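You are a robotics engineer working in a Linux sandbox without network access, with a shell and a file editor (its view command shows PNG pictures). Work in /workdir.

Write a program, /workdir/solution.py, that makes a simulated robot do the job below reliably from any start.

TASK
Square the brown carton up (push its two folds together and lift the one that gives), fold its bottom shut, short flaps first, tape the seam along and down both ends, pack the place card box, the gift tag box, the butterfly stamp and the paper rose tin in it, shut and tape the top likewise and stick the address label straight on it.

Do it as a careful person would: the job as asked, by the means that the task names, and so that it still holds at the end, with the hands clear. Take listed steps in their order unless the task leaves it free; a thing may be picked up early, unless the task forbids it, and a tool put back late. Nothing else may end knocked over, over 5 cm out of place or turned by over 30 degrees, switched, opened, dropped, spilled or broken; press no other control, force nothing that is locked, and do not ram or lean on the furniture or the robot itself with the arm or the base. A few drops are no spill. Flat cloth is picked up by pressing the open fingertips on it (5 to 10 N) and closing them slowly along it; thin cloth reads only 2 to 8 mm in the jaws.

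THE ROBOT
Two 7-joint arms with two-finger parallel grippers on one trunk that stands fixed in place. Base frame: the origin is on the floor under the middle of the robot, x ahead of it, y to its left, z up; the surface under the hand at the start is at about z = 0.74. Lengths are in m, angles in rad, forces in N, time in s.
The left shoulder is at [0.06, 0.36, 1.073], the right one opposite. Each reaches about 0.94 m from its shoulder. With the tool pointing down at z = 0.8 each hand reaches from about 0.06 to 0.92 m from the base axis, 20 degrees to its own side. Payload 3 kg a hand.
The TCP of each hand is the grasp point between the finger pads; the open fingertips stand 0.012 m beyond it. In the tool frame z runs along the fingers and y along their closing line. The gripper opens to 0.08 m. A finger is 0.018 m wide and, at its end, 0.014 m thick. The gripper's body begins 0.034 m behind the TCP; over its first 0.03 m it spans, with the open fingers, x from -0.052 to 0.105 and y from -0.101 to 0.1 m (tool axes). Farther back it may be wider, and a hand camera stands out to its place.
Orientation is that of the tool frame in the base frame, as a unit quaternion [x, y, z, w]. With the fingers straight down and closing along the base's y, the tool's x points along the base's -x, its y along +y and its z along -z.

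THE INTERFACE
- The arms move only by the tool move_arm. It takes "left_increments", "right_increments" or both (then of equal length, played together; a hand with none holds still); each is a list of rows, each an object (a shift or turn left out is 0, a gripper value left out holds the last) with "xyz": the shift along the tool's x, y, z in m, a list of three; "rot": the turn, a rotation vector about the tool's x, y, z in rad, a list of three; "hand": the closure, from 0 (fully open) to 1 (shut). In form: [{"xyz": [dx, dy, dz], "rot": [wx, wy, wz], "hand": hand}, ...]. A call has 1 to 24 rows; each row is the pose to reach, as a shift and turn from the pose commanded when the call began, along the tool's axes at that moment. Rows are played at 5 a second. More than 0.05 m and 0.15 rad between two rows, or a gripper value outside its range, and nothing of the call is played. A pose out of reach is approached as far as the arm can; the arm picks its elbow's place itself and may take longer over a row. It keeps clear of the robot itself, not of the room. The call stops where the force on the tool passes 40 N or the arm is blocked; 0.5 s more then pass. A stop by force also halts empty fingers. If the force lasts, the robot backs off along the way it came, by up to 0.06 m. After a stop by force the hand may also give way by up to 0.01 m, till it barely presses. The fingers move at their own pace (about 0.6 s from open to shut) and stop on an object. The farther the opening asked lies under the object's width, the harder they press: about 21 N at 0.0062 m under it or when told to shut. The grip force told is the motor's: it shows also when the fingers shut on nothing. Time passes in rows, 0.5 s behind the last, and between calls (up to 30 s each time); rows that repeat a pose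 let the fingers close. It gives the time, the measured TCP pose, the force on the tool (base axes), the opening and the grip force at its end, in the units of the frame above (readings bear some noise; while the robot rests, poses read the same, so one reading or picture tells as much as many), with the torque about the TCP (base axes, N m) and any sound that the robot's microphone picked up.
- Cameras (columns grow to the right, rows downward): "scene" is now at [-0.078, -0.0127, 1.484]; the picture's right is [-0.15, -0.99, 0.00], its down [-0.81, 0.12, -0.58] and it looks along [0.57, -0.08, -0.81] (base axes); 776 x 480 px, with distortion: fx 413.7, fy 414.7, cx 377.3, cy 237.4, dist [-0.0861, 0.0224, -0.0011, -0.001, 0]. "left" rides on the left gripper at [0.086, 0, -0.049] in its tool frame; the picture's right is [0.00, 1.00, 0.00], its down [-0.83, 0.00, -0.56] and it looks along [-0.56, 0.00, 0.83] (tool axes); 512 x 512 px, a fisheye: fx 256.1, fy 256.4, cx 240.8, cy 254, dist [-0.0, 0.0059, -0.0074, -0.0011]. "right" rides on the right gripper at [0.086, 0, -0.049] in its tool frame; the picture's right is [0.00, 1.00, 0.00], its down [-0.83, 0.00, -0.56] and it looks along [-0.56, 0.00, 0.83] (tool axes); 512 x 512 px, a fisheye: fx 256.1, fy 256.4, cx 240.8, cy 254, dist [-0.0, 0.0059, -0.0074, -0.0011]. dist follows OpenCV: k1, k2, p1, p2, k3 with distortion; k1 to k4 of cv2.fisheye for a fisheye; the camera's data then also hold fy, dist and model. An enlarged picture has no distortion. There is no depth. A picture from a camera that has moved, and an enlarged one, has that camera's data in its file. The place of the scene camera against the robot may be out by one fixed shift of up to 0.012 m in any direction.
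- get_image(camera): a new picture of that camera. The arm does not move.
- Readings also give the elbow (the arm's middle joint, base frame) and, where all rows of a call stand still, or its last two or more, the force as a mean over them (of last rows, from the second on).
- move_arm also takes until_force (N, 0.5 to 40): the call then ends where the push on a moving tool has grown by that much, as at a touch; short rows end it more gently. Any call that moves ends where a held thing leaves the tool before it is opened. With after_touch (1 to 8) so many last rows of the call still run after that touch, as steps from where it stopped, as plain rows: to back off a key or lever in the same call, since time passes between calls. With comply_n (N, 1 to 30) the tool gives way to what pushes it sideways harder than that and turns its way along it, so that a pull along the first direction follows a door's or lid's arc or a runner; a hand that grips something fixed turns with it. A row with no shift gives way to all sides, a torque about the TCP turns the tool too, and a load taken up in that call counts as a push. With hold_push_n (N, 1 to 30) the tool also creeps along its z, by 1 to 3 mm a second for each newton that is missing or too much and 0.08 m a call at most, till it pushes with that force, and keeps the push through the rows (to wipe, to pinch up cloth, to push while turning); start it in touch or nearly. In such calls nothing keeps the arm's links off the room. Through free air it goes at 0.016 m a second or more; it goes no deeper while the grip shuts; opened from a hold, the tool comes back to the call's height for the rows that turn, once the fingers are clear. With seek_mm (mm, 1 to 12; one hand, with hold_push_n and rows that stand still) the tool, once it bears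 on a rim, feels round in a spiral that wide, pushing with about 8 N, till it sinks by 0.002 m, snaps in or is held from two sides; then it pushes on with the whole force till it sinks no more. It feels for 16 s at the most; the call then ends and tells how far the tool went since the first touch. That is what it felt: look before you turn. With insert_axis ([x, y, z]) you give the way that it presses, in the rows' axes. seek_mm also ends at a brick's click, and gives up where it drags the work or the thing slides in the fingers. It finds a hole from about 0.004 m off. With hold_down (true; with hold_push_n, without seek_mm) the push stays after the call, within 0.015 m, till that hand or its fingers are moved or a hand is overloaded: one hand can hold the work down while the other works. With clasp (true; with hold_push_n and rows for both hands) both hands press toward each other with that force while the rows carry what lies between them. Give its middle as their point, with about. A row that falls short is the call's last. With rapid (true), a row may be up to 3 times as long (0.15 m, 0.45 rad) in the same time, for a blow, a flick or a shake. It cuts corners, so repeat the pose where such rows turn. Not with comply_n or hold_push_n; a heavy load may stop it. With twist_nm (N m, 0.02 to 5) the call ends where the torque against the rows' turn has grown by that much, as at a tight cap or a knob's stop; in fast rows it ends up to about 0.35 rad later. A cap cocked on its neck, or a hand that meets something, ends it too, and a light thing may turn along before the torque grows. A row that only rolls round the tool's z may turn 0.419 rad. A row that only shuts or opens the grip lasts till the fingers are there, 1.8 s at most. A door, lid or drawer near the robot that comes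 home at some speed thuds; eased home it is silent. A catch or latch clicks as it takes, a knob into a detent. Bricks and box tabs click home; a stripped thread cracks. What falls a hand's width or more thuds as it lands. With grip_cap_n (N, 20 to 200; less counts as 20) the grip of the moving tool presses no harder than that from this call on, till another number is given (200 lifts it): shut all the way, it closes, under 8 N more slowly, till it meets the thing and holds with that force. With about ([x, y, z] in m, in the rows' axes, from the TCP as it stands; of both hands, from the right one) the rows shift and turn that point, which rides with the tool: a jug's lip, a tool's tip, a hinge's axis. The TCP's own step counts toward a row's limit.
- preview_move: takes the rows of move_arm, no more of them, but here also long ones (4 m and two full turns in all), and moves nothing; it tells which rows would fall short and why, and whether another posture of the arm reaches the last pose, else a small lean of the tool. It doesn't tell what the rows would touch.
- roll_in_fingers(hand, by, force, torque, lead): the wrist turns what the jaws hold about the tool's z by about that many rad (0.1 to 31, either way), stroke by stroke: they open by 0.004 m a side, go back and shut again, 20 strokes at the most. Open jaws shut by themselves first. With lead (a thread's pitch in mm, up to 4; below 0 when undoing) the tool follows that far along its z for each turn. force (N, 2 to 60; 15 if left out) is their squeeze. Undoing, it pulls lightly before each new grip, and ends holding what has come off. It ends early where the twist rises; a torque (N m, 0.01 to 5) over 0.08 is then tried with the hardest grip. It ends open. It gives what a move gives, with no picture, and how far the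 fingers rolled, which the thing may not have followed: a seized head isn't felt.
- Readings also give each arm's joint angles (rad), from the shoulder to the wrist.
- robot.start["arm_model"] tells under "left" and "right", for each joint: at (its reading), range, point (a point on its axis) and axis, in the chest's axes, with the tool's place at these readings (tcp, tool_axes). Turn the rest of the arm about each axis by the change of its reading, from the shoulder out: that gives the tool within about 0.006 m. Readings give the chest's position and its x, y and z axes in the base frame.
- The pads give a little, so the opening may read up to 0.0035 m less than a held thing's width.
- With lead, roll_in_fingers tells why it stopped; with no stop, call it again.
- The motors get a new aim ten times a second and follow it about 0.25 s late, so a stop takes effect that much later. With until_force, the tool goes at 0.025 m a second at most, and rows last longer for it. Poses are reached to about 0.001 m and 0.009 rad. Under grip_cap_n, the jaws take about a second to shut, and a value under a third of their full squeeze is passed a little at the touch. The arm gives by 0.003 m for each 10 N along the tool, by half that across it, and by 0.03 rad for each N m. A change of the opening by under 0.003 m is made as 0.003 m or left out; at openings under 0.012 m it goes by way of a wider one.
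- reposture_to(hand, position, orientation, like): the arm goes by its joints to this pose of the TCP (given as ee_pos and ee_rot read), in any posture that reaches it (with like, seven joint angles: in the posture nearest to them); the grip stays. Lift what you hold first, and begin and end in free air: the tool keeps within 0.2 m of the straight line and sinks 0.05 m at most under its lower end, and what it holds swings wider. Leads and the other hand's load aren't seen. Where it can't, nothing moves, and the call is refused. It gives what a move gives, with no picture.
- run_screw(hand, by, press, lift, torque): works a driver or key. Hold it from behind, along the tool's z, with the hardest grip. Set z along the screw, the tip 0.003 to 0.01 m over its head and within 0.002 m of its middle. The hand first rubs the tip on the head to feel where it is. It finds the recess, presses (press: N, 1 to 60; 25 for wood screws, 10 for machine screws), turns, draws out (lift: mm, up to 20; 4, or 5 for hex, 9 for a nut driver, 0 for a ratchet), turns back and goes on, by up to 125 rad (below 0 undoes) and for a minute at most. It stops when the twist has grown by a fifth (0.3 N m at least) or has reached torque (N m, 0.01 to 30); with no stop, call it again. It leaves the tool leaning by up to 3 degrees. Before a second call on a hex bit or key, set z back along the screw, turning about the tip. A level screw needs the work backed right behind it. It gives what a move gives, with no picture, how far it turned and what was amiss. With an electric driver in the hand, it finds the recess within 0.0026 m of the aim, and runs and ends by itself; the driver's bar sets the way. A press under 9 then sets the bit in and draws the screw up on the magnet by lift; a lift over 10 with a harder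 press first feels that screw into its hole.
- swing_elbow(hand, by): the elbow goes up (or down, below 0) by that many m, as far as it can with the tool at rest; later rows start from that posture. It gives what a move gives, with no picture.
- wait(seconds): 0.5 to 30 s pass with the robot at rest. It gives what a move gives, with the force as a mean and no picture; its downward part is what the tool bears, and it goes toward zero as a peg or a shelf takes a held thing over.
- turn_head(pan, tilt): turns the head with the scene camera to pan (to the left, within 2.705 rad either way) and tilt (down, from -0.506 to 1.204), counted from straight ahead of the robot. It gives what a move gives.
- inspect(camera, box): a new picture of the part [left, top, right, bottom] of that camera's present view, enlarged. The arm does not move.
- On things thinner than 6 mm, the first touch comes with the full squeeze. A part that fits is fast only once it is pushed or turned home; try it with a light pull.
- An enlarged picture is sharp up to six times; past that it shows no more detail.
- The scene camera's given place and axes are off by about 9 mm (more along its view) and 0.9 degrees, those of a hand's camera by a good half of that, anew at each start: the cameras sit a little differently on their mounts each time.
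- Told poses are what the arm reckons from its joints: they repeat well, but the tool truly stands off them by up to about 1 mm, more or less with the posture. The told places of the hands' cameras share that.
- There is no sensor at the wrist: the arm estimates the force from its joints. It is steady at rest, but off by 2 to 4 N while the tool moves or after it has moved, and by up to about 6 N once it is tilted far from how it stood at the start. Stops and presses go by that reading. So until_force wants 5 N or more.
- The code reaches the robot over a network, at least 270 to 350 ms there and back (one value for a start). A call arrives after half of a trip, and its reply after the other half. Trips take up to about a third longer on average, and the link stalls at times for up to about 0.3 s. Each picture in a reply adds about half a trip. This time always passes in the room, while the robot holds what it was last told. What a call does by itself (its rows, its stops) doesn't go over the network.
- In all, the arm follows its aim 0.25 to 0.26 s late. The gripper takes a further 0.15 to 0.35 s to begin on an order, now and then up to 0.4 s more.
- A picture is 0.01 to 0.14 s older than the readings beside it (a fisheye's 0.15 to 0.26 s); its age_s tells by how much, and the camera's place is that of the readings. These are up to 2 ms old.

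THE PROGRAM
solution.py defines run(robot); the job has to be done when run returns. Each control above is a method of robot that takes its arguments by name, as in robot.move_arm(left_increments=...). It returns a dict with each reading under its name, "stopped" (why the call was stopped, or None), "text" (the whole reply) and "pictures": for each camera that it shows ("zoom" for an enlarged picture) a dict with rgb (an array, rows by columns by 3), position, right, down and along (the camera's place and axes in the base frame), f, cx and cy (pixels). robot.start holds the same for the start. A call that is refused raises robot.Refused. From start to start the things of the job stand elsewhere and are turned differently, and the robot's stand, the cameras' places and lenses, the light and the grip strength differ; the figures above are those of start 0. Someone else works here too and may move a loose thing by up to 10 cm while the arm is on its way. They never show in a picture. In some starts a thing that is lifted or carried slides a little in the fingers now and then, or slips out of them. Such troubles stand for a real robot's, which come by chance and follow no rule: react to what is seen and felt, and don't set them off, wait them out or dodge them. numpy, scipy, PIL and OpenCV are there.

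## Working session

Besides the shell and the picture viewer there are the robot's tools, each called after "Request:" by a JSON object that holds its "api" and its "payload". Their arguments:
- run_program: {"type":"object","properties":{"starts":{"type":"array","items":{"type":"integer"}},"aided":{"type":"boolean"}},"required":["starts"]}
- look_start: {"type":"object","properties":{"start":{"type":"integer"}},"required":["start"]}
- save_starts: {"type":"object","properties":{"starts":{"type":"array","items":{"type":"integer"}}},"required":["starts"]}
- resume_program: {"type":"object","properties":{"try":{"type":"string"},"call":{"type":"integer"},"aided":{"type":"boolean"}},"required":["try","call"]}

Start 0 reads:
time_s: 0.0
left_ee_pos: [0.5275, 0.3127, 1.0712]
left_ee_rot: [0.0, 1.0, 0.0, 0.0]
left_force: [0.0, 0.0, 0.0]
left_ft_torque: [0.0, 0.0, 0.0]
left_finger_gap: 0.0801
left_gripper_force: 0.1
left_joint angles: [0.016, -0.23, 0.08, 2.327, 0.021, 1.045, 0.082]
left_elbow: [0.0682, 0.353, 1.3992]
right_ee_pos: [0.639, -0.1311, 0.9925]
right_ee_rot: [0.0, 1.0, 0.0, 0.0]
right_force: [0.0, 0.0, 0.0]
right_ft_torque: [0.0, 0.0, 0.0]
right_finger_gap: 0.0801
right_gripper_force: 0.0
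right_joint angles: [0.295, 0.3, 0.089, 1.878, -0.031, 0.965, 0.398]
right_elbow: [0.222, -0.3031, 1.3509]
chest position: [-0.0001, 0.0001, 1.073]
chest axes: [[1.0, 0.0, 0.0], [0.0, 1.0, 0.0], [0.0, 0.0, 1.0]]
head pan, tilt: [-0.147, 0.953]
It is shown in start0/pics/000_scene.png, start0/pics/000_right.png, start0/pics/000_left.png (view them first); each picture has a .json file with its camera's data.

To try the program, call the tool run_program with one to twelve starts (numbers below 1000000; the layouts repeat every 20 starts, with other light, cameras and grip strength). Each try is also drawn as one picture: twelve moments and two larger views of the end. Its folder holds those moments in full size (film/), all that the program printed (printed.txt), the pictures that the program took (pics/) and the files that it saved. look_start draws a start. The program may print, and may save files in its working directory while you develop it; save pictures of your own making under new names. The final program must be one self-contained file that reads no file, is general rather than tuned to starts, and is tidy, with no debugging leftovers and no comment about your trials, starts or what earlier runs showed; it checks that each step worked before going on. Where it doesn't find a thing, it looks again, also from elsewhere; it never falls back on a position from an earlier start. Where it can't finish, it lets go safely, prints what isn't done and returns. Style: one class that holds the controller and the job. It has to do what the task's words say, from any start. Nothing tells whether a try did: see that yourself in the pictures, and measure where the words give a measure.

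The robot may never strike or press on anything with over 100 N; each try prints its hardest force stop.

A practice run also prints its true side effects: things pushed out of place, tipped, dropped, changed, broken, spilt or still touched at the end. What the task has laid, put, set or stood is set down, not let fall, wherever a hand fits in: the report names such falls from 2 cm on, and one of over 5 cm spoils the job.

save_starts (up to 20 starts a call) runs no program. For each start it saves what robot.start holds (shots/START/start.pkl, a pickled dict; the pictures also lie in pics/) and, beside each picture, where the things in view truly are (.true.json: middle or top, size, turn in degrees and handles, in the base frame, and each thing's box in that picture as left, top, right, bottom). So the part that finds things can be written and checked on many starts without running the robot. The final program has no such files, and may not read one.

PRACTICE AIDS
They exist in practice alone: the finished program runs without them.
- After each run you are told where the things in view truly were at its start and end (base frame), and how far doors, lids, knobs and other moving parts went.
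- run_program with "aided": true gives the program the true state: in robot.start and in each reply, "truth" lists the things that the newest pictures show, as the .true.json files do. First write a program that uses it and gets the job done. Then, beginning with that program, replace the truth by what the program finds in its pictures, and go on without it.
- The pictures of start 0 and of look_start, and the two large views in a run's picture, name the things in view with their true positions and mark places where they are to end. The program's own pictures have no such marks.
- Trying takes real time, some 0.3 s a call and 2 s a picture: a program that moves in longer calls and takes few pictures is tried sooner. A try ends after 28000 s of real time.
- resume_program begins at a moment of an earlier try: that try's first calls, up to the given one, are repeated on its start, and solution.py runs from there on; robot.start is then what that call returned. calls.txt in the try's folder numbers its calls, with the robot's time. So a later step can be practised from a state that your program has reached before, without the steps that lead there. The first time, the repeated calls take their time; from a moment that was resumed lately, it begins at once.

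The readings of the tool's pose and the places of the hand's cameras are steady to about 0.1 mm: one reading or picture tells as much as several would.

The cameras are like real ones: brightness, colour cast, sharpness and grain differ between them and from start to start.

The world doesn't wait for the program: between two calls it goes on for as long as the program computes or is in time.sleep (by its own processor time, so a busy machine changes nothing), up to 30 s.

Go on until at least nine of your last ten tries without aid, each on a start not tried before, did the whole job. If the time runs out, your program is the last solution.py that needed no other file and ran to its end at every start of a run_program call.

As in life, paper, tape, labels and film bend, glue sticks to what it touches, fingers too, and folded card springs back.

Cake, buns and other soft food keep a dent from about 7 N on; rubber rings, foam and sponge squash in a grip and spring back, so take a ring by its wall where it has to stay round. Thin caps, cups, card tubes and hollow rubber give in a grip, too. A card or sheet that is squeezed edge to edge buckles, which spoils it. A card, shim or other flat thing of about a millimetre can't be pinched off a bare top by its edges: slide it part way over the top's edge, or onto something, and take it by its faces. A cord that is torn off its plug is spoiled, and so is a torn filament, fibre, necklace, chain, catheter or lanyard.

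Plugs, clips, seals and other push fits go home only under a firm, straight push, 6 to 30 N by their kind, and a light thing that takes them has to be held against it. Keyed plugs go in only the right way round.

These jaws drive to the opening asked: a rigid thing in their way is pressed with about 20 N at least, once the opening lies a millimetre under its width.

```bash
cd /workdir; ls -laR . | head -50; cat start0/pics/*.json; nproc; free -g; python3 -c "import cv2, scipy, numpy; print(cv2.__version__, scipy.__version__, numpy.__version__)"
```

```text
.:
total 16
drwxr-xr-x  4 agent agent 4096 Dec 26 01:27 .
drwxr-xr-x 22 root  root  4096 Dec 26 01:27 ..
drwxr-xr-x  2 agent agent 4096 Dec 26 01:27 pics
drwxr-xr-x  3 agent agent 4096 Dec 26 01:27 start0

./pics:
total 8
drwxr-xr-x 2 agent agent 4096 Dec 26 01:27 .
drwxr-xr-x 4 agent agent 4096 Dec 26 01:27 ..

./start0:
total 12
drwxr-xr-x 3 agent agent 4096 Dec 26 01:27 .
drwxr-xr-x 4 agent agent 4096 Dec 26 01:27 ..
drwxr-xr-x 2 agent agent 4096 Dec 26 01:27 pics

./start0/pics:
total 1144
drwxr-xr-x 2 agent agent   4096 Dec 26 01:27 .
drwxr-xr-x 3 agent agent   4096 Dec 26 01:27 ..
-rw-r--r-- 1 agent agent    272 Jan  1  1970 000_left.json
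-rw-r--r-- 1 agent agent 331739 Jan  1  1970 000_left.png
-rw-r--r-- 1 agent agent    272 Jan  1  1970 000_right.json
-rw-r--r-- 1 agent agent 396974 Jan  1  1970 000_right.png
-rw-r--r-- 1 agent agent    275 Jan  1  1970 000_scene.json
-rw-r--r-- 1 agent agent 419170 Jan  1  1970 000_scene.png
{"position": [0.4414, 0.3131, 1.1197], "right": [-0.0006, 1.0, -0.0008], "down": [0.8264, 0.0009, 0.5631], "along": [0.5631, -0.0003, -0.8264], "f": 256.1, "cx": 240.8, "cy": 254.0, "fy": 256.4, "dist": [-0.0, 0.0059, -0.0074, -0.0011], "model": "fisheye", "age_s": 0.186}{"position": [0.5523, -0.1314, 1.0405], "right": [-0.001, 1.0, -0.0007], "down": [0.8267, 0.0011, 0.5627], "along": [0.5627, -0.0001, -0.8267], "f": 256.1, "cx": 240.8, "cy": 254.0, "fy": 256.4, "dist": [-0.0, 0.0059, -0.0074, -0.0011], "model": "fisheye", "age_s": 0.218}{"position": [-0.078, -0.0127, 1.484], "right": [-0.1463, -0.9892, 0.0], "down": [-0.8059, 0.1192, -0.58], "along": [0.5737, -0.0849, -0.8146], "f": 413.7, "cx": 377.3, "cy": 237.4, "fy": 414.7, "dist": [-0.0861, 0.0224, -0.0011, -0.001, 0], "model": "radial", "age_s": 0.09}2
               total        used        free      shared  buff/cache   available
Mem:               3           0           3           0           0           3
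Swap:              0           0           0
4.12.0 1.16.1 2.3.5
```

View /workdir/start0/pics/000_scene.png

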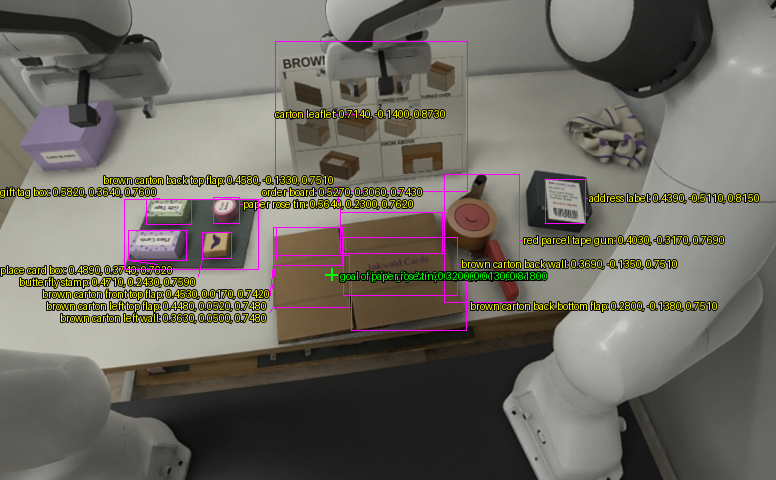

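View /workdir/start0/pics/000_right.png

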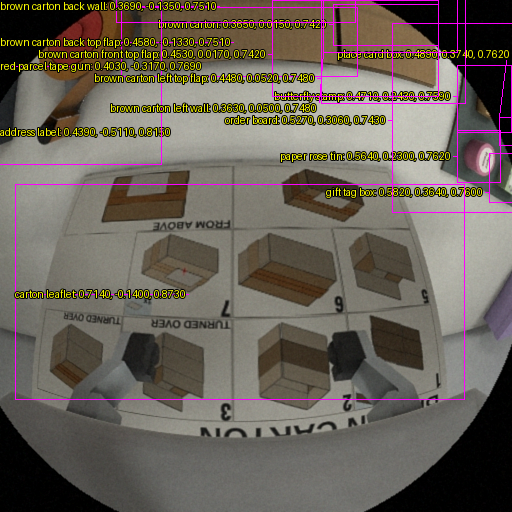

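View /workdir/start0/pics/000_left.png

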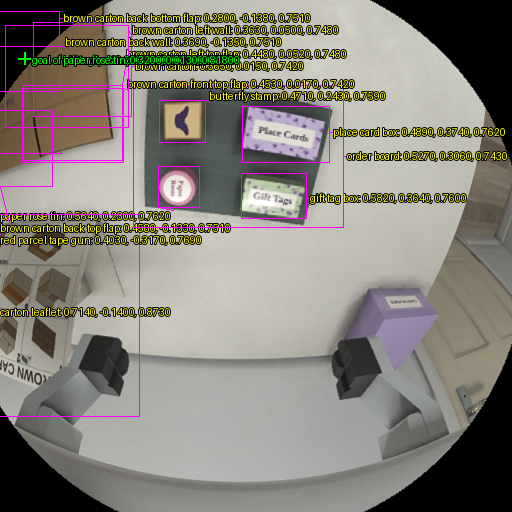

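Request:
{"api": "save_starts", "payload": {"starts": [0,1,2,3,4,5,6,7,8,9,10,11,12,13,14,15,16,17,18,19]}}

```text
shots/0: start.pkl, pics/000_scene.true.json, pics/000_right.true.json, pics/000_left.true.json
shots/1: start.pkl, pics/000_scene.true.json, pics/000_right.true.json, pics/000_left.true.json
shots/2: start.pkl, pics/000_scene.true.json, pics/000_right.true.json, pics/000_left.true.json
shots/3: start.pkl, pics/000_scene.true.json, pics/000_right.true.json, pics/000_left.true.json
shots/4: start.pkl, pics/000_scene.true.json, pics/000_right.true.json, pics/000_left.true.json
shots/5: start.pkl, pics/000_scene.true.json, pics/000_right.true.json, pics/000_left.true.json
shots/6: start.pkl, pics/000_scene.true.json, pics/000_right.true.json, pics/000_left.true.json
shots/7: start.pkl, pics/000_scene.true.json, pics/000_right.true.json, pics/000_left.true.json
shots/8: start.pkl, pics/000_scene.true.json, pics/000_right.true.json, pics/000_left.true.json
shots/9: start.pkl, pics/000_scene.true.json, pics/000_right.true.json, pics/000_left.true.json
shots/10: start.pkl, pics/000_scene.true.json, pics/000_right.true.json, pics/000_left.true.json
shots/11: start.pkl, pics/000_scene.true.json, pics/000_right.true.json, pics/000_left.true.json
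shots/12: start.pkl, pics/000_scene.true.json, pics/000_right.true.json, pics/000_left.true.json
shots/13: start.pkl, pics/000_scene.true.json, pics/000_right.true.json, pics/000_left.true.json
shots/14: start.pkl, pics/000_scene.true.json, pics/000_right.true.json, pics/000_left.true.json
shots/15: start.pkl, pics/000_scene.true.json, pics/000_right.true.json, pics/000_left.true.json
shots/16: start.pkl, pics/000_scene.true.json, pics/000_right.true.json, pics/000_left.true.json
shots/17: start.pkl, pics/000_scene.true.json, pics/000_right.true.json, pics/000_left.true.json
shots/18: start.pkl, pics/000_scene.true.json, pics/000_right.true.json, pics/000_left.true.json
shots/19: start.pkl, pics/000_scene.true.json, pics/000_right.true.json, pics/000_left.true.json
```

```bash
cd /workdir; ls shots/0 shots/0/pics; cat shots/0/pics/000_scene.true.json; python3 -c "
import pickle
s=pickle.load(open('shots/0/start.pkl','rb'))
for k,v in s.items():
    if k=='pictures':
        for c,p in v.items(): print(c,{a:(b if a!='rgb' else b.shape) for a,b in p.items()})
    else: print(k,':',v)
"
```

```text
shots/0:
pics
start.pkl

shots/0/pics:
000_left.json
000_left.png
000_left.true.json
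000_right.json
000_right.png
000_right.true.json
000_scene.json
000_scene.png
000_scene.true.json
{"time_s": 0.0, "things": [{"name": "brown carton", "centre": [0.365, 0.015, 0.742], "size": [0.22, 0.101, 0.004], "yaw": -88.0, "tilt": 0, "foot_top_z": [0.74, 0.743]}, {"name": "place card box", "centre": [0.489, 0.374, 0.762], "size": [0.055, 0.1, 0.032], "yaw": -8.0, "tilt": 0, "foot_top_z": [0.746, 0.778], "box": [128, 230, 186, 260]}, {"name": "brown carton inside", "top": [0.32, 0.013, 0.818], "size": [0.208, 0.138], "yaw": -88.0}, {"name": "gift tag box", "centre": [0.582, 0.364, 0.76], "size": [0.05, 0.085, 0.028], "yaw": -8.0, "tilt": 0, "foot_top_z": [0.746, 0.774], "box": [146, 199, 191, 224]}, {"name": "butterfly stamp", "centre": [0.471, 0.243, 0.759], "size": [0.05, 0.05, 0.026], "yaw": -3.0, "tilt": 0, "foot_top_z": [0.746, 0.772], "box": [202, 232, 231, 258]}, {"name": "paper rose tin", "centre": [0.564, 0.23, 0.762], "size": [0.052, 0.052, 0.032], "yaw": -8.0, "tilt": 0, "foot_top_z": [0.746, 0.778], "box": [213, 197, 239, 223]}, {"name": "address label", "centre": [0.439, -0.511, 0.815], "size": [0.076, 0.114, 0.0], "yaw": -108.0, "tilt": 0, "foot_top_z": [0.814, 0.816], "box": [545, 179, 585, 223]}, {"name": "carton leaflet", "centre": [0.714, -0.14, 0.873], "size": [0.42, 0.193, 0.265], "yaw": -89.0, "tilt": 0, "foot_top_z": [0.74, 1.005], "box": [275, 41, 467, 191]}, {"name": "brown carton back top flap", "centre": [0.458, -0.133, 0.751], "handles": [[0.488, -0.132, 0.751]], "moves": "turns", "axis": [-0.03, 1.0, 0.0], "pivot": [0.42, -0.134, 0.751], "now": 0.0, "shut_open": [90.0, 0.0], "box": [340, 212, 442, 253]}, {"name": "order board", "centre": [0.527, 0.306, 0.743], "size": [0.19, 0.26, 0.006], "yaw": -8.0, "tilt": 0, "foot_top_z": [0.74, 0.746],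 "box": [124, 199, 258, 269]}, {"name": "brown carton front top flap", "centre": [0.453, 0.017, 0.742], "handles": [[0.483, 0.018, 0.742]], "moves": "turns", "axis": [0.03, -1.0, 0.0], "pivot": [0.415, 0.016, 0.742], "now": 0.0, "shut_open": [90.0, 0.0], "box": [276, 227, 345, 255]}, {"name": "red parcel tape gun", "centre": [0.403, -0.317, 0.769], "size": [0.307, 0.125, 0.058], "yaw": 3.0, "tilt": 0, "foot_top_z": [0.74, 0.798], "handles": [[0.311, -0.338, 0.769]], "box": [444, 174, 519, 302]}, {"name": "brown carton left top flap", "centre": [0.448, 0.052, 0.748], "handles": [[0.478, 0.053, 0.748]], "moves": "turns", "axis": [-0.03, 1.0, -0.03], "pivot": [0.41, 0.051, 0.748], "now": 0.0, "shut_open": [90.0, 0.0], "box": [273, 227, 342, 265]}, {"name": "brown carton back wall", "centre": [0.369, -0.135, 0.751], "moves": "turns", "axis": [-1.0, -0.03, 0.0], "pivot": [0.372, -0.245, 0.749], "now": 178.0, "shut_open": [90.0, 0.0], "box": [343, 237, 457, 295]}, {"name": "brown carton left wall", "centre": [0.363, 0.05, 0.748], "moves": "turns", "axis": [-1.0, -0.03, 0.0], "pivot": [0.366, -0.025, 0.749], "now": 2.0, "shut_open": [90.0, 0.0], "box": [273, 255, 349, 307]}, {"name": "brown carton back bottom flap", "centre": [0.28, -0.138, 0.751], "handles": [[0.252, -0.174, 0.751]], "moves": "turns", "axis": [0.03, -1.0, 0.0], "pivot": [0.318, -0.137, 0.751], "now": 0.0, "shut_open": [90.0, 0.0], "box": [351, 278, 466, 330]}]}stopped : None
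text : time_s: 0.0
left_ee_pos: [0.5275, 0.3127, 1.0712]
left_ee_rot: [0.0, 1.0, 0.0, 0.0]
left_force: [0.0, 0.0, 0.0]
left_ft_torque: [0.0, 0.0, 0.0]
left_finger_gap: 0.0801
left_gripper_force: 0.1
left_joint angles: [0.016, -0.23, 0.08, 2.327, 0.021, 1.045, 0.082]
left_elbow: [0.0682, 0.353, 1.3992]
right_ee_pos: [0.639, -0.1311, 0.9925]
right_ee_rot: [0.0, 1.0, 0.0, 0.0]
right_force: [0.0, 0.0, 0.0]
right_ft_torque: [0.0, 0.0, 0.0]
right_finger_gap: 0.0801
right_gripper_force: 0.0
right_joint angles: [0.295, 0.3, 0.089, 1.878, -0.031, 0.965, 0.398]
right_elbow: [0.222, -0.3031, 1.3509]
chest position: [-0.0001, 0.0001, 1.073]
chest axes: [[1.0, 0.0, 0.0], [0.0, 1.0, 0.0], [0.0, 0.0, 1.0]]
head pan, tilt: [-0.147, 0.953]
time_s : 0.0
left_ee_pos : [0.5275, 0.3127, 1.0712]
left_ee_rot : [0.0, 1.0, 0.0, 0.0]
left_force : [0.0, 0.0, 0.0]
left_ft_torque : [0.0, 0.0, 0.0]
left_finger_gap : 0.0801
left_gripper_force : 0.1
left_joint angles : [0.016, -0.23, 0.08, 2.327, 0.021, 1.045, 0.082]
left_elbow : [0.0682, 0.353, 1.3992]
right_ee_pos : [0.639, -0.1311, 0.9925]
right_ee_rot : [0.0, 1.0, 0.0, 0.0]
right_force : [0.0, 0.0, 0.0]
right_ft_torque : [0.0, 0.0, 0.0]
right_finger_gap : 0.0801
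right_gripper_force : 0.0
right_joint angles : [0.295, 0.3, 0.089, 1.878, -0.031, 0.965, 0.398]
right_elbow : [0.222, -0.3031, 1.3509]
chest position : [-0.0001, 0.0001, 1.073]
chest axes : [[1.0, 0.0, 0.0], [0.0, 1.0, 0.0], [0.0, 0.0, 1.0]]
head pan, tilt : [-0.147, 0.953]
scene {'position': array([-0.078 , -0.0127,  1.484 ]), 'right': array([-0.1463, -0.9892,  0.    ]), 'down': array([-0.8059,  0.1192, -0.58  ]), 'along': array([ 0.5737, -0.0849, -0.8146]), 'f': 413.7, 'cx': 377.3, 'cy': 237.4, 'fy': 414.7, 'dist': array([-0.0861,  0.0224, -0.0011, -0.001 ,  0.    ]), 'model': 'radial', 'age_s': 0.09, 'rgb': (480, 776, 3)}
right {'position': array([ 0.5523, -0.1314,  1.0405]), 'right': array([-1.e-03,  1.e+00, -7.e-04]), 'down': array([0.8267, 0.0011, 0.5627]), 'along': array([ 5.627e-01, -1.000e-04, -8.267e-01]), 'f': 256.1, 'cx': 240.8, 'cy': 254.0, 'fy': 256.4, 'dist': array([-0.    ,  0.0059, -0.0074, -0.0011]), 'model': 'fisheye', 'age_s': 0.218, 'rgb': (512, 512, 3)}
left {'position': array([0.4414, 0.3131, 1.1197]), 'right': array([-6.e-04,  1.e+00, -8.e-04]), 'down': array([0.8264, 0.0009, 0.5631]), 'along': array([ 5.631e-01, -3.000e-04, -8.264e-01]), 'f': 256.1, 'cx': 240.8, 'cy': 254.0, 'fy': 256.4, 'dist': array([-0.    ,  0.0059, -0.0074, -0.0011]), 'model': 'fisheye', 'age_s': 0.186, 'rgb': (512, 512, 3)}
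arm_model : {'left': {'at': [0.01553, -0.23073, 0.08081, 2.3267, 0.02164, 1.04475, 0.08273], 'range': [[-2.86234, 2.86234], [-1.72788, 1.72788], [-2.86234, 2.86234], [0.10472, 3.03687], [-2.86234, 2.86234], [-0.57596, 3.12414], [-3.64774, 2.07694]], 'point': [[0.06, 0.36, 0.0], [0.06, 0.36, 0.0], [-0.0123, 0.3611, 0.3076], [0.0677, 0.3532, 0.3264], [0.4397, 0.3204, 0.2051], [0.4397, 0.3204, 0.2051], [0.5275, 0.313, 0.0981]], 'axis': [[0.0, 0.0, -1.0], [0.0155, 0.9999, 0.0], [0.2287, -0.0035, -0.9735], [0.0939, 0.9954, 0.0184], [-0.862, 0.072, 0.5018], [0.0831, 0.9965, -0.0002], [-0.0003, 0.0003, 1.0]], 'slides': [False, False, False, False, False, False, False], 'tcp': [0.5275, 0.313, -0.0019], 'tool_axes': [[-1.0, 0.0005, -0.0003], [0.0005, 1.0, -0.0003], [0.0003, -0.0003, -1.0]]}, 'right': {'at': [0.29426, 0.30037, 0.08919, 1.87797, -0.03211, 0.96429, 0.39811], 'range': [[-2.86234, 2.86234], [-1.72788, 1.72788], [-2.86234, 2.86234], [0.10472, 3.03687], [-2.86234, 2.86234], [-0.57596, 3.12414], [-3.64774, 2.07694]], 'point': [[0.06, -0.36, 0.0], [0.06, -0.36, 0.0], [0.1495, -0.3329, 0.3018], [0.2225, -0.3031, 0.2775], [0.5578, -0.1651, 0.1264], [0.5578, -0.1651, 0.1264], [0.6389, -0.131, 0.0195]], 'axis': [[0.0, 0.0, 1.0], [-0.29, 0.957, 0.0], [0.2832, 0.0858, 0.9552], [-0.3702, 0.9286, 0.0263], [0.7576, 0.3182, -0.5699], [-0.3873, 0.922, 0.0], [0.0001, 0.0, -1.0]], 'slides': [False, False, False, False, False, False, False], 'tcp': [0.6389, -0.131, -0.0805], 'tool_axes': [[-1.0, 0.0004, -0.0001], [0.0004, 1.0, 0.0], [0.0001, 0.0, -1.0]]}}
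```

```bash
cd /workdir; python3 -c "
import json,glob
from PIL import Image
for s in range(20):
    T={}
    for c in ['scene','right','left']:
        for t in json.load(open(f'shots/{s}/pics/000_{c}.true.json'))['things']:
            T[t['name']]=t
    print('--',s)
    for n in ['brown carton','brown carton inside','red parcel tape gun','address label','order board','carton leaflet']:
        t=T.get(n)
        if t: print('  ',n,t.get('centre',t.get('top')),t['size'],t['yaw'],t.get('handles',''))
    print('  ',[n for n in T if not n.startswith('brown') and n not in ['red parcel tape gun','address label','order board','carton leaflet']])
for k in range(0,20,6):
    M=Image.new('RGB',(776*2,480*3))
    for i in range(6):
        if k+i<20: M.paste(Image.open(f'shots/{k+i}/pics/000_scene.png'),(776*(i%2),480*(i//2)))
    M.save(f'/tmp/m{k}.png')
"
```

```text
-- 0
   brown carton [0.365, 0.015, 0.742] [0.22, 0.101, 0.004] -88.0 
   brown carton inside [0.32, 0.013, 0.818] [0.208, 0.138] -88.0 
   red parcel tape gun [0.403, -0.317, 0.769] [0.307, 0.125, 0.058] 3.0 [[0.311, -0.338, 0.769]]
   address label [0.439, -0.511, 0.815] [0.076, 0.114, 0.0] -108.0 
   order board [0.527, 0.306, 0.743] [0.19, 0.26, 0.006] -8.0 
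   carton leaflet [0.714, -0.14, 0.873] [0.42, 0.193, 0.265] -89.0 
   ['place card box', 'gift tag box', 'butterfly stamp', 'paper rose tin']
-- 1
   brown carton [0.48, 0.11, 0.742] [0.22, 0.101, 0.004] -83.0 
   brown carton inside [0.436, 0.104, 0.818] [0.208, 0.138] -83.0 
   red parcel tape gun [0.475, -0.219, 0.769] [0.307, 0.125, 0.058] 0.0 [[0.382, -0.238, 0.769]]
   address label [0.504, -0.389, 0.815] [0.076, 0.114, 0.0] -130.0 
   order board [0.5, 0.456, 0.743] [0.19, 0.26, 0.006] 32.0 
   carton leaflet [0.797, 0.002, 0.873] [0.42, 0.193, 0.265] -103.0 
   ['place card box', 'gift tag box', 'butterfly stamp', 'paper rose tin']
-- 2
   brown carton [0.574, 0.091, 0.742] [0.22, 0.101, 0.004] -74.0 
   brown carton inside [0.531, 0.079, 0.818] [0.208, 0.138] -74.0 
   red parcel tape gun [0.572, -0.292, 0.769] [0.307, 0.125, 0.058] -2.0 [[0.478, -0.306, 0.769]]
   address label [0.543, -0.468, 0.815] [0.076, 0.114, 0.0] -89.0 
   order board [0.582, 0.386, 0.743] [0.19, 0.26, 0.006] -24.0 
   ['place card box', 'gift tag box', 'butterfly stamp', 'paper rose tin']
-- 3
   brown carton [0.606, 0.066, 0.742] [0.22, 0.101, 0.004] -86.0 
   brown carton inside [0.562, 0.063, 0.818] [0.208, 0.138] -86.0 
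   red parcel tape gun [0.657, -0.336, 0.769] [0.307, 0.125, 0.058] 0.0 [[0.564, -0.354, 0.769]]
   address label [0.58, -0.53, 0.815] [0.076, 0.114, 0.0] -54.0 
   ['place card box', 'gift tag box', 'butterfly stamp', 'paper rose tin']
-- 4
   brown carton [0.508, 0.092, 0.742] [0.22, 0.101, 0.004] -71.0 
   brown carton inside [0.465, 0.077, 0.818] [0.208, 0.138] -71.0 
   red parcel tape gun [0.582, -0.285, 0.769] [0.307, 0.125, 0.058] 5.0 [[0.49, -0.31, 0.769]]
   address label [0.627, -0.475, 0.815] [0.076, 0.114, 0.0] -59.0 
   ['place card box', 'gift tag box', 'butterfly stamp', 'paper rose tin']
-- 5
   brown carton [0.494, 0.221, 0.742] [0.22, 0.101, 0.004] -97.0 
   brown carton inside [0.449, 0.227, 0.818] [0.208, 0.138] -97.0 
   red parcel tape gun [0.504, -0.174, 0.769] [0.307, 0.125, 0.058] 10.0 [[0.415, -0.207, 0.769]]
   address label [0.433, -0.347, 0.815] [0.076, 0.114, 0.0] -128.0 
   order board [0.488, 0.499, 0.743] [0.19, 0.26, 0.006] -170.0 
   ['place card box', 'gift tag box', 'butterfly stamp', 'paper rose tin']
-- 6
   brown carton [0.59, 0.061, 0.742] [0.22, 0.101, 0.004] -88.0 
   brown carton inside [0.545, 0.06, 0.818] [0.208, 0.138] -88.0 
   red parcel tape gun [0.623, -0.334, 0.769] [0.307, 0.125, 0.058] -1.0 [[0.529, -0.35, 0.769]]
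   address label [0.587, -0.505, 0.815] [0.076, 0.114, 0.0] -124.0 
   ['place card box', 'gift tag box', 'butterfly stamp', 'paper rose tin']
-- 7
   brown carton [0.51, 0.07, 0.742] [0.22, 0.101, 0.004] -90.0 
   brown carton inside [0.465, 0.07, 0.818] [0.208, 0.138] -90.0 
   red parcel tape gun [0.53, -0.29, 0.769] [0.307, 0.125, 0.058] 0.0 [[0.436, -0.307, 0.769]]
   address label [0.544, -0.435, 0.815] [0.076, 0.114, 0.0] -90.0 
   order board [0.575, 0.426, 0.743] [0.19, 0.26, 0.006] 101.0 
   carton leaflet [0.83, -0.02, 0.873] [0.42, 0.193, 0.265] -90.0 
   ['place card box', 'gift tag box', 'butterfly stamp', 'paper rose tin']
-- 8
   brown carton inside [0.545, 0.115, 0.818] [0.208, 0.138] -121.0 
   address label [0.521, -0.468, 0.815] [0.076, 0.114, 0.0] -83.0 
   order board [0.593, 0.42, 0.743] [0.19, 0.26, 0.006] -17.0 
   ['place card box', 'gift tag box', 'butterfly stamp', 'paper rose tin']
-- 9
   brown carton [0.539, 0.087, 0.742] [0.22, 0.101, 0.004] -99.0 
   brown carton inside [0.495, 0.094, 0.818] [0.208, 0.138] -99.0 
   address label [0.521, -0.459, 0.815] [0.076, 0.114, 0.0] -68.0 
   order board [0.536, 0.383, 0.743] [0.19, 0.26, 0.006] 173.0 
   carton leaflet [0.795, 0.106, 0.873] [0.42, 0.193, 0.265] -99.0 
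   ['place card box', 'gift tag box', 'butterfly stamp', 'paper rose tin']
-- 10
   brown carton [0.439, 0.207, 0.742] [0.22, 0.101, 0.004] -79.0 
   brown carton inside [0.395, 0.198, 0.818] [0.208, 0.138] -79.0 
   address label [0.406, -0.306, 0.815] [0.076, 0.114, 0.0] -82.0 
   order board [0.563, 0.547, 0.743] [0.19, 0.26, 0.006] -140.0 
   carton leaflet [0.705, 0.156, 0.873] [0.42, 0.193, 0.265] -89.0 
   ['place card box', 'gift tag box', 'butterfly stamp', 'paper rose tin']
-- 11
   brown carton [0.634, 0.079, 0.742] [0.22, 0.101, 0.004] -90.0 
   brown carton inside [0.589, 0.079, 0.818] [0.208, 0.138] -90.0 
   red parcel tape gun [0.626, -0.315, 0.769] [0.307, 0.125, 0.058] -7.0 [[0.531, -0.321, 0.769]]
   address label [0.632, -0.492, 0.815] [0.076, 0.114, 0.0] -112.0 
   order board [0.658, 0.368, 0.743] [0.19, 0.26, 0.006] 123.0 
   ['place card box', 'gift tag box', 'butterfly stamp', 'paper rose tin']
-- 12
   brown carton inside [0.443, 0.245, 0.818] [0.208, 0.138] -83.0 
   red parcel tape gun [0.477, -0.132, 0.769] [0.307, 0.125, 0.058] 10.0 [[0.388, -0.165, 0.769]]
   address label [0.476, -0.317, 0.815] [0.076, 0.114, 0.0] -105.0 
   carton leaflet [0.776, 0.078, 0.873] [0.42, 0.193, 0.265] -95.0 
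   ['place card box', 'gift tag box', 'butterfly stamp', 'paper rose tin']
-- 13
   brown carton [0.416, 0.106, 0.742] [0.22, 0.101, 0.004] -80.0 
   brown carton inside [0.372, 0.098, 0.818] [0.208, 0.138] -80.0 
   red parcel tape gun [0.443, -0.21, 0.769] [0.307, 0.125, 0.058] -6.0 [[0.348, -0.218, 0.769]]
   address label [0.459, -0.399, 0.815] [0.076, 0.114, 0.0] -115.0 
   order board [0.433, 0.448, 0.743] [0.19, 0.26, 0.006] 122.0 
   carton leaflet [0.748, 0.004, 0.873] [0.42, 0.193, 0.265] -98.0 
   ['place card box', 'gift tag box', 'butterfly stamp', 'paper rose tin']
-- 14
   brown carton [0.415, 0.064, 0.742] [0.22, 0.101, 0.004] -66.0 
   brown carton inside [0.374, 0.046, 0.818] [0.208, 0.138] -66.0 
   address label [0.499, -0.448, 0.815] [0.076, 0.114, 0.0] -82.0 
   order board [0.484, 0.366, 0.743] [0.19, 0.26, 0.006] 81.0 
   ['place card box', 'gift tag box', 'butterfly stamp', 'paper rose tin']
-- 15
   brown carton [0.49, 0.012, 0.742] [0.22, 0.101, 0.004] -77.0 
   brown carton inside [0.447, 0.001, 0.818] [0.208, 0.138] -77.0 
   red parcel tape gun [0.56, -0.345, 0.769] [0.307, 0.125, 0.058] -3.0 [[0.466, -0.357, 0.769]]
   address label [0.538, -0.516, 0.815] [0.076, 0.114, 0.0] -81.0 
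   order board [0.605, 0.348, 0.743] [0.19, 0.26, 0.006] 94.0 
   carton leaflet [0.76, -0.045, 0.873] [0.42, 0.193, 0.265] -87.0 
   ['place card box', 'gift tag box', 'butterfly stamp', 'paper rose tin']
-- 16
   brown carton [0.51, 0.17, 0.742] [0.22, 0.101, 0.004] -90.0 
   brown carton inside [0.465, 0.17, 0.818] [0.208, 0.138] -90.0 
   red parcel tape gun [0.53, -0.19, 0.769] [0.307, 0.125, 0.058] 0.0 [[0.436, -0.207, 0.769]]
   address label [0.544, -0.335, 0.815] [0.076, 0.114, 0.0] -90.0 
   ['place card box', 'gift tag box', 'butterfly stamp', 'paper rose tin']
-- 17
   brown carton inside [0.486, 0.095, 0.818] [0.208, 0.138] -105.0 
   red parcel tape gun [0.526, -0.306, 0.769] [0.307, 0.125, 0.058] 2.0 [[0.433, -0.328, 0.769]]
   address label [0.572, -0.517, 0.815] [0.076, 0.114, 0.0] -75.0 
   order board [0.57, 0.333, 0.743] [0.19, 0.26, 0.006] -81.0 
   ['place card box', 'gift tag box', 'butterfly stamp', 'paper rose tin']
-- 18
   brown carton [0.452, 0.01, 0.742] [0.22, 0.101, 0.004] -79.0 
   brown carton inside [0.408, 0.001, 0.818] [0.208, 0.138] -79.0 
   red parcel tape gun [0.487, -0.323, 0.769] [0.307, 0.125, 0.058] 6.0 [[0.395, -0.35, 0.769]]
   address label [0.501, -0.527, 0.815] [0.076, 0.114, 0.0] -70.0 
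   order board [0.456, 0.318, 0.743] [0.19, 0.26, 0.006] 148.0 
   carton leaflet [0.767, 0.033, 0.873] [0.42, 0.193, 0.265] -94.0 
   ['place card box', 'gift tag box', 'butterfly stamp', 'paper rose tin']
-- 19
   brown carton [0.356, 0.149, 0.742] [0.22, 0.101, 0.004] -85.0 
   brown carton inside [0.312, 0.146, 0.818] [0.208, 0.138] -85.0 
   address label [0.468, -0.418, 0.815] [0.076, 0.114, 0.0] -94.0 
   order board [0.495, 0.444, 0.743] [0.19, 0.26, 0.006] 100.0 
   ['place card box', 'gift tag box', 'butterfly stamp', 'paper rose tin']
```

View /tmp/m0.png

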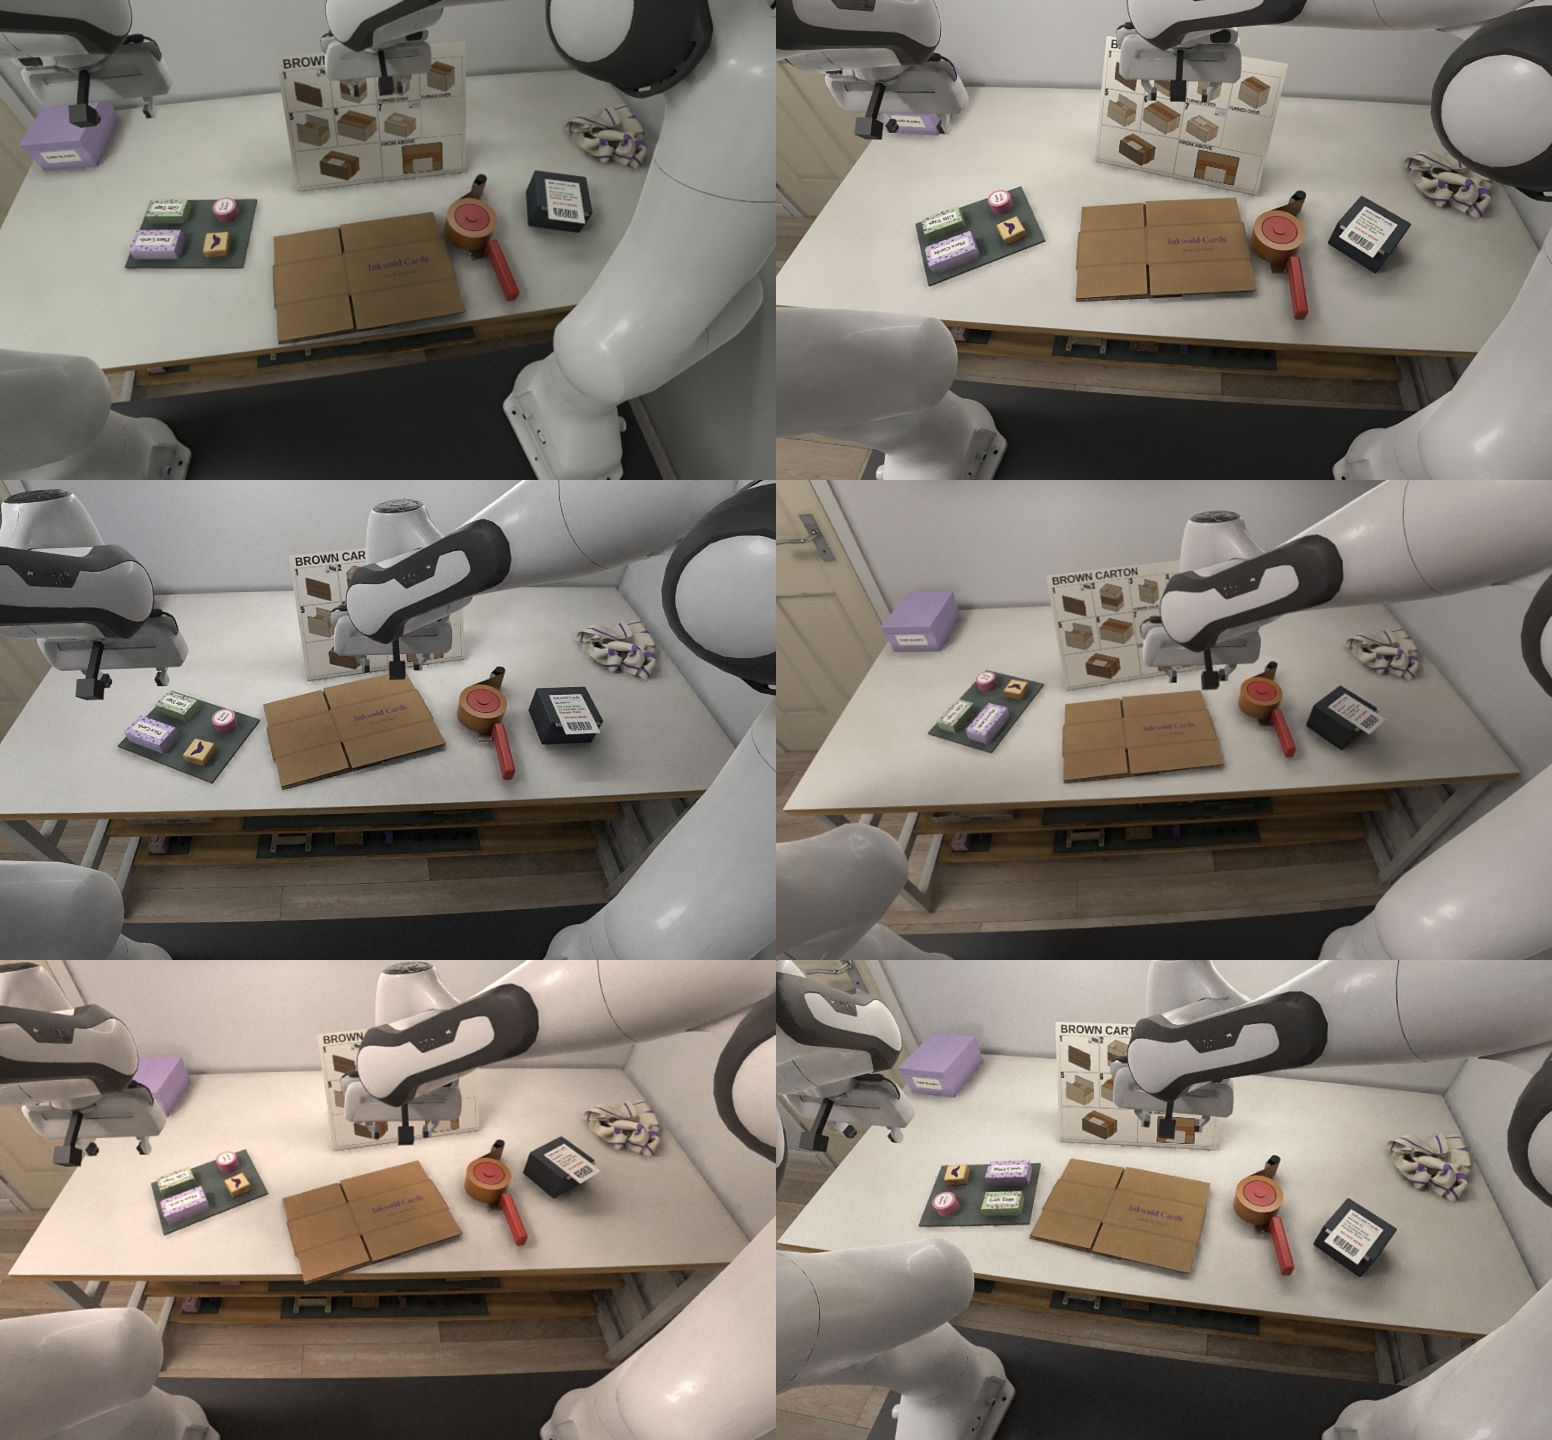

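```bash
cd /workdir; cat > solution.py <<'EOF'
import numpy as np, json
from scipy.spatial.transform import Rotation as Rot, Slerp
def run(robot):
    s=robot.start
    print(json.dumps(s.get('truth'),indent=0)[:200])
    def pose(r,h): return np.array(r[h+'_ee_pos']),Rot.from_quat(r[h+'_ee_rot'])
    st={'r':s}
    def go(h,p,R):
        p0,R0=pose(st['r'],h)
        p=np.array(p)
        n=int(np.ceil(max(np.linalg.norm(p-p0)/0.045,(R0.inv()*R).magnitude()/0.14,1)))
        rv=(R0.inv()*R).as_rotvec()
        rows=[{'xyz':list(R0.inv().apply((p-p0)*k/n)),'rot':list(rv*k/n)} for k in range(1,n+1)]
        st['r']=robot.move_arm(**{h+'_increments':rows})
        print(st['r']['text'], list(st['r'].keys()), list(st['r'].get('pictures',{}).keys()))
    D=Rot.from_quat([0,1,0,0])
    go('right',[0.5,-0.5,1.1],D)
    robot.inspect(camera='scene',box=[270,35,480,200])
    robot.inspect(camera='scene',box=[270,35,380,120])
    robot.inspect(camera='scene',box=[370,35,480,120])
    robot.inspect(camera='scene',box=[280,105,380,195])
    robot.inspect(camera='scene',box=[370,105,480,195])
    robot.inspect(camera='scene',box=[420,165,560,310])
    robot.inspect(camera='scene',box=[510,160,610,245])
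    robot.inspect(camera='scene',box=[260,200,480,350])
    go('right',[0.45,-0.33,0.92],D)
    r=robot.inspect(camera='right',box=[100,20,400,320])
    print(r['text'])
    go('right',[0.5,-0.51,0.93],D)
    robot.inspect(camera='right',box=[100,20,400,320])
EOF
```

```text
(no output)
```

Request:
{"api": "run_program", "payload": {"starts": [0], "aided": true}}

```text
start 0: the program ran to its end; ended at 12 s after 13 calls; force stops 0; side effects: none; picture: runs/002_start0/film.png
truly, at the start (base frame, m): brown carton middle [0.365, 0.015, 0.742], turned -88.0 degrees; place card box middle [0.489, 0.374, 0.762], turned -8.0 degrees; brown carton inside top [0.32, 0.013, 0.818], turned -88.0 degrees; gift tag box middle [0.582, 0.364, 0.76], turned -8.0 degrees; butterfly stamp middle [0.471, 0.243, 0.759], turned -3.0 degrees; paper rose tin middle [0.564, 0.23, 0.762], turned -8.0 degrees; address label middle [0.439, -0.511, 0.815], turned -108.0 degrees; carton leaflet middle [0.714, -0.14, 0.873], turned -89.0 degrees; brown carton back top flap middle [0.458, -0.133, 0.751], turned to 0.0 degrees (shut 90.0, open 0.0); order board middle [0.527, 0.306, 0.743], turned -8.0 degrees; brown carton front top flap middle [0.453, 0.017, 0.742], turned to 0.0 degrees (shut 90.0, open 0.0); red parcel tape gun middle [0.403, -0.317, 0.769], turned 3.0 degrees; brown carton left top flap middle [0.448, 0.052, 0.748], turned to 0.0 degrees (shut 90.0, open 0.0); brown carton back wall middle [0.369, -0.135, 0.751], turned to 178.0 degrees (shut 90.0, open 0.0); brown carton left wall middle [0.363, 0.05, 0.748], turned to 2.0 degrees (shut 90.0, open 0.0); brown carton back bottom flap middle [0.28, -0.138, 0.751], turned to 0.0 degrees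 (shut 90.0, open 0.0)
truly, at the end (base frame, m): brown carton middle [0.365, 0.015, 0.742], turned -88.0 degrees; place card box middle [0.489, 0.374, 0.762], turned -8.0 degrees; brown carton inside top [0.32, 0.013, 0.818], turned -88.0 degrees; gift tag box middle [0.582, 0.364, 0.76], turned -8.0 degrees; butterfly stamp middle [0.471, 0.243, 0.759], turned -3.0 degrees; paper rose tin middle [0.564, 0.23, 0.762], turned -8.0 degrees; address label middle [0.439, -0.511, 0.815], turned -108.0 degrees; label feeder middle [0.464, -0.519, 0.777], turned -108.0 degrees; red parcel tape gun middle [0.403, -0.317, 0.769], turned 3.0 degrees; order board middle [0.527, 0.306, 0.743], turned -8.0 degrees; tea towel middle [0.695, -0.786, 0.756], its own corners [[0.67, -0.713, 0.741], [0.567, -0.809, 0.741], [0.812, -0.839, 0.744], [0.743, -0.671, 0.742]], 28% lying open; brown carton right wall middle [0.37, -0.171, 0.744], turned to 2.0 degrees (shut 90.0, open 0.0); brown carton back top flap middle [0.458, -0.133, 0.751], turned to 0.0 degrees (shut 90.0, open 0.0); brown carton left top flap middle [0.448, 0.052, 0.748], turned to 0.0 degrees (shut 90.0, open 0.0); brown carton back wall middle [0.369, -0.135, 0.751], turned to 178.0 degrees (shut 90.0, open 0.0); carton leaflet middle [0.714, -0.14, 0.873], turned -89.0 degrees
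truly, parts that move: brown carton back top flap turns from 90 (shut) to 0 (open) degrees: 0 at the start, 0 to 0 on the way, 0 at the end; brown carton front top flap turns from 90 (shut) to 0 (open) degrees: 0 at the start, 0 to 0 on the way, 0 at the end; brown carton left top flap turns from 90 (shut) to 0 (open) degrees: 0 at the start, 0 to 0 on the way, 0 at the end; brown carton back wall turns from 90 (shut) to 0 (open) degrees: 178 at the start, 178 to 178 on the way, 178 at the end; brown carton left wall turns from 90 (shut) to 0 (open) degrees: 2 at the start, 2 to 2 on the way, 2 at the end; brown carton back bottom flap turns from 90 (shut) to 0 (open) degrees: 0 at the start, 0 to 0 on the way, 0 at the end; brown carton right wall turns from 90 (shut) to 0 (open) degrees: 2 at the start, 2 to 2 on the way, 2 at the end; brown carton right bottom flap turns from 90 (shut) to 0 (open) degrees: -0 at the start, -0 to -0 on the way, -0 at the end
: [0.0, 1.0, 0.0, 0.0]
left_force: [-0.2, -1.0, 0.5]
left_ft_torque: [0.1, 0.07, -0.03]
left_finger_gap: 0.0801
left_gripper_force: 0.1
left_joint angles: [0.016, -0.23, 0.08, 2.327, 0.021, 1.044, 0.082]
left_elbow: [0.0682, 0.353, 1.3992]
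right_ee_pos: [0.4493, -0.3303, 0.9187]
right_ee_rot: [0.002, 1.0, -0.003, -0.001]
right_force: [-0.5, 0.5, 1.3]
right_ft_torque: [-0.06, -0.06, -0.04]
right_finger_gap: 0.0801
right_gripper_force: 0.1
right_joint angles: [0.094, -0.192, -0.017, 2.742, -0.017, 0.593, 0.094]
right_elbow: [0.081, -0.3588, 1.399]
right joints allow a turn about the tool's z of: [2.094, -3.84]
chest position: [-0.0003, 0.0, 1.073]
chest axes: [[1.0, 0.0, 0.0001], [0.0, 1.0, 0.0001], [-0.0001, -0.0001, 1.0]]
head pan, tilt: [-0.147, 0.951] ['stopped', 'text', 'time_s', 'left_ee_pos', 'left_ee_rot', 'left_force', 'left_ft_torque', 'left_finger_gap', 'left_gripper_force', 'left_joint angles', 'left_elbow', 'right_ee_pos', 'right_ee_rot', 'right_force', 'right_ft_torque', 'right_finger_gap', 'right_gripper_force', 'right_joint angles', 'right_elbow', "right joints allow a turn about the tool's z of", 'chest position', 'chest axes', 'head pan, tilt', 'truth', 'pictures'] []
0.96 times; it has an f, cx and cy of its own
time_s: 11.3
left_ee_pos: [0.5275, 0.3127, 1.0711]
left_ee_rot: [0.0, 1.0, 0.0, 0.0]
left_force: [-0.4, -0.6, 0.4]
left_ft_torque: [0.0, 0.05, -0.01]
left_finger_gap: 0.0801
left_gripper_force: 0.0
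left_joint angles: [0.016, -0.23, 0.08, 2.327, 0.021, 1.045, 0.082]
left_elbow: [0.0682, 0.353, 1.3992]
right_ee_pos: [0.5012, -0.5093, 0.9301]
right_ee_rot: [0.0, 1.0, 0.0, -0.002]
right_force: [-0.5, 0.0, 1.0]
right_ft_torque: [0.04, -0.01, -0.03]
right_finger_gap: 0.0801
right_gripper_force: 0.1
right_joint angles: [-0.082, -0.016, -0.244, 2.496, -0.009, 0.661, -0.321]
right_elbow: [0.133, -0.386, 1.3899]
right joints allow a turn about the tool's z of: [2.269, -3.316]
chest position: [-0.0001, 0.0001, 1.073]
chest axes: [[1.0, 0.0, 0.0], [0.0, 1.0, 0.0], [0.0, 0.0, 1.0]]
head pan, tilt: [-0.147, 0.953] ['stopped', 'text', 'time_s', 'left_ee_pos', 'left_ee_rot', 'left_force', 'left_ft_torque', 'left_finger_gap', 'left_gripper_force', 'left_joint angles', 'left_elbow', 'right_ee_pos', 'right_ee_rot', 'right_force', 'right_ft_torque', 'right_finger_gap', 'right_gripper_force', 'right_joint angles', 'right_elbow', "right joints allow a turn about the tool's z of", 'chest position', 'chest axes', 'head pan, tilt', 'truth', 'pictures'] []
```

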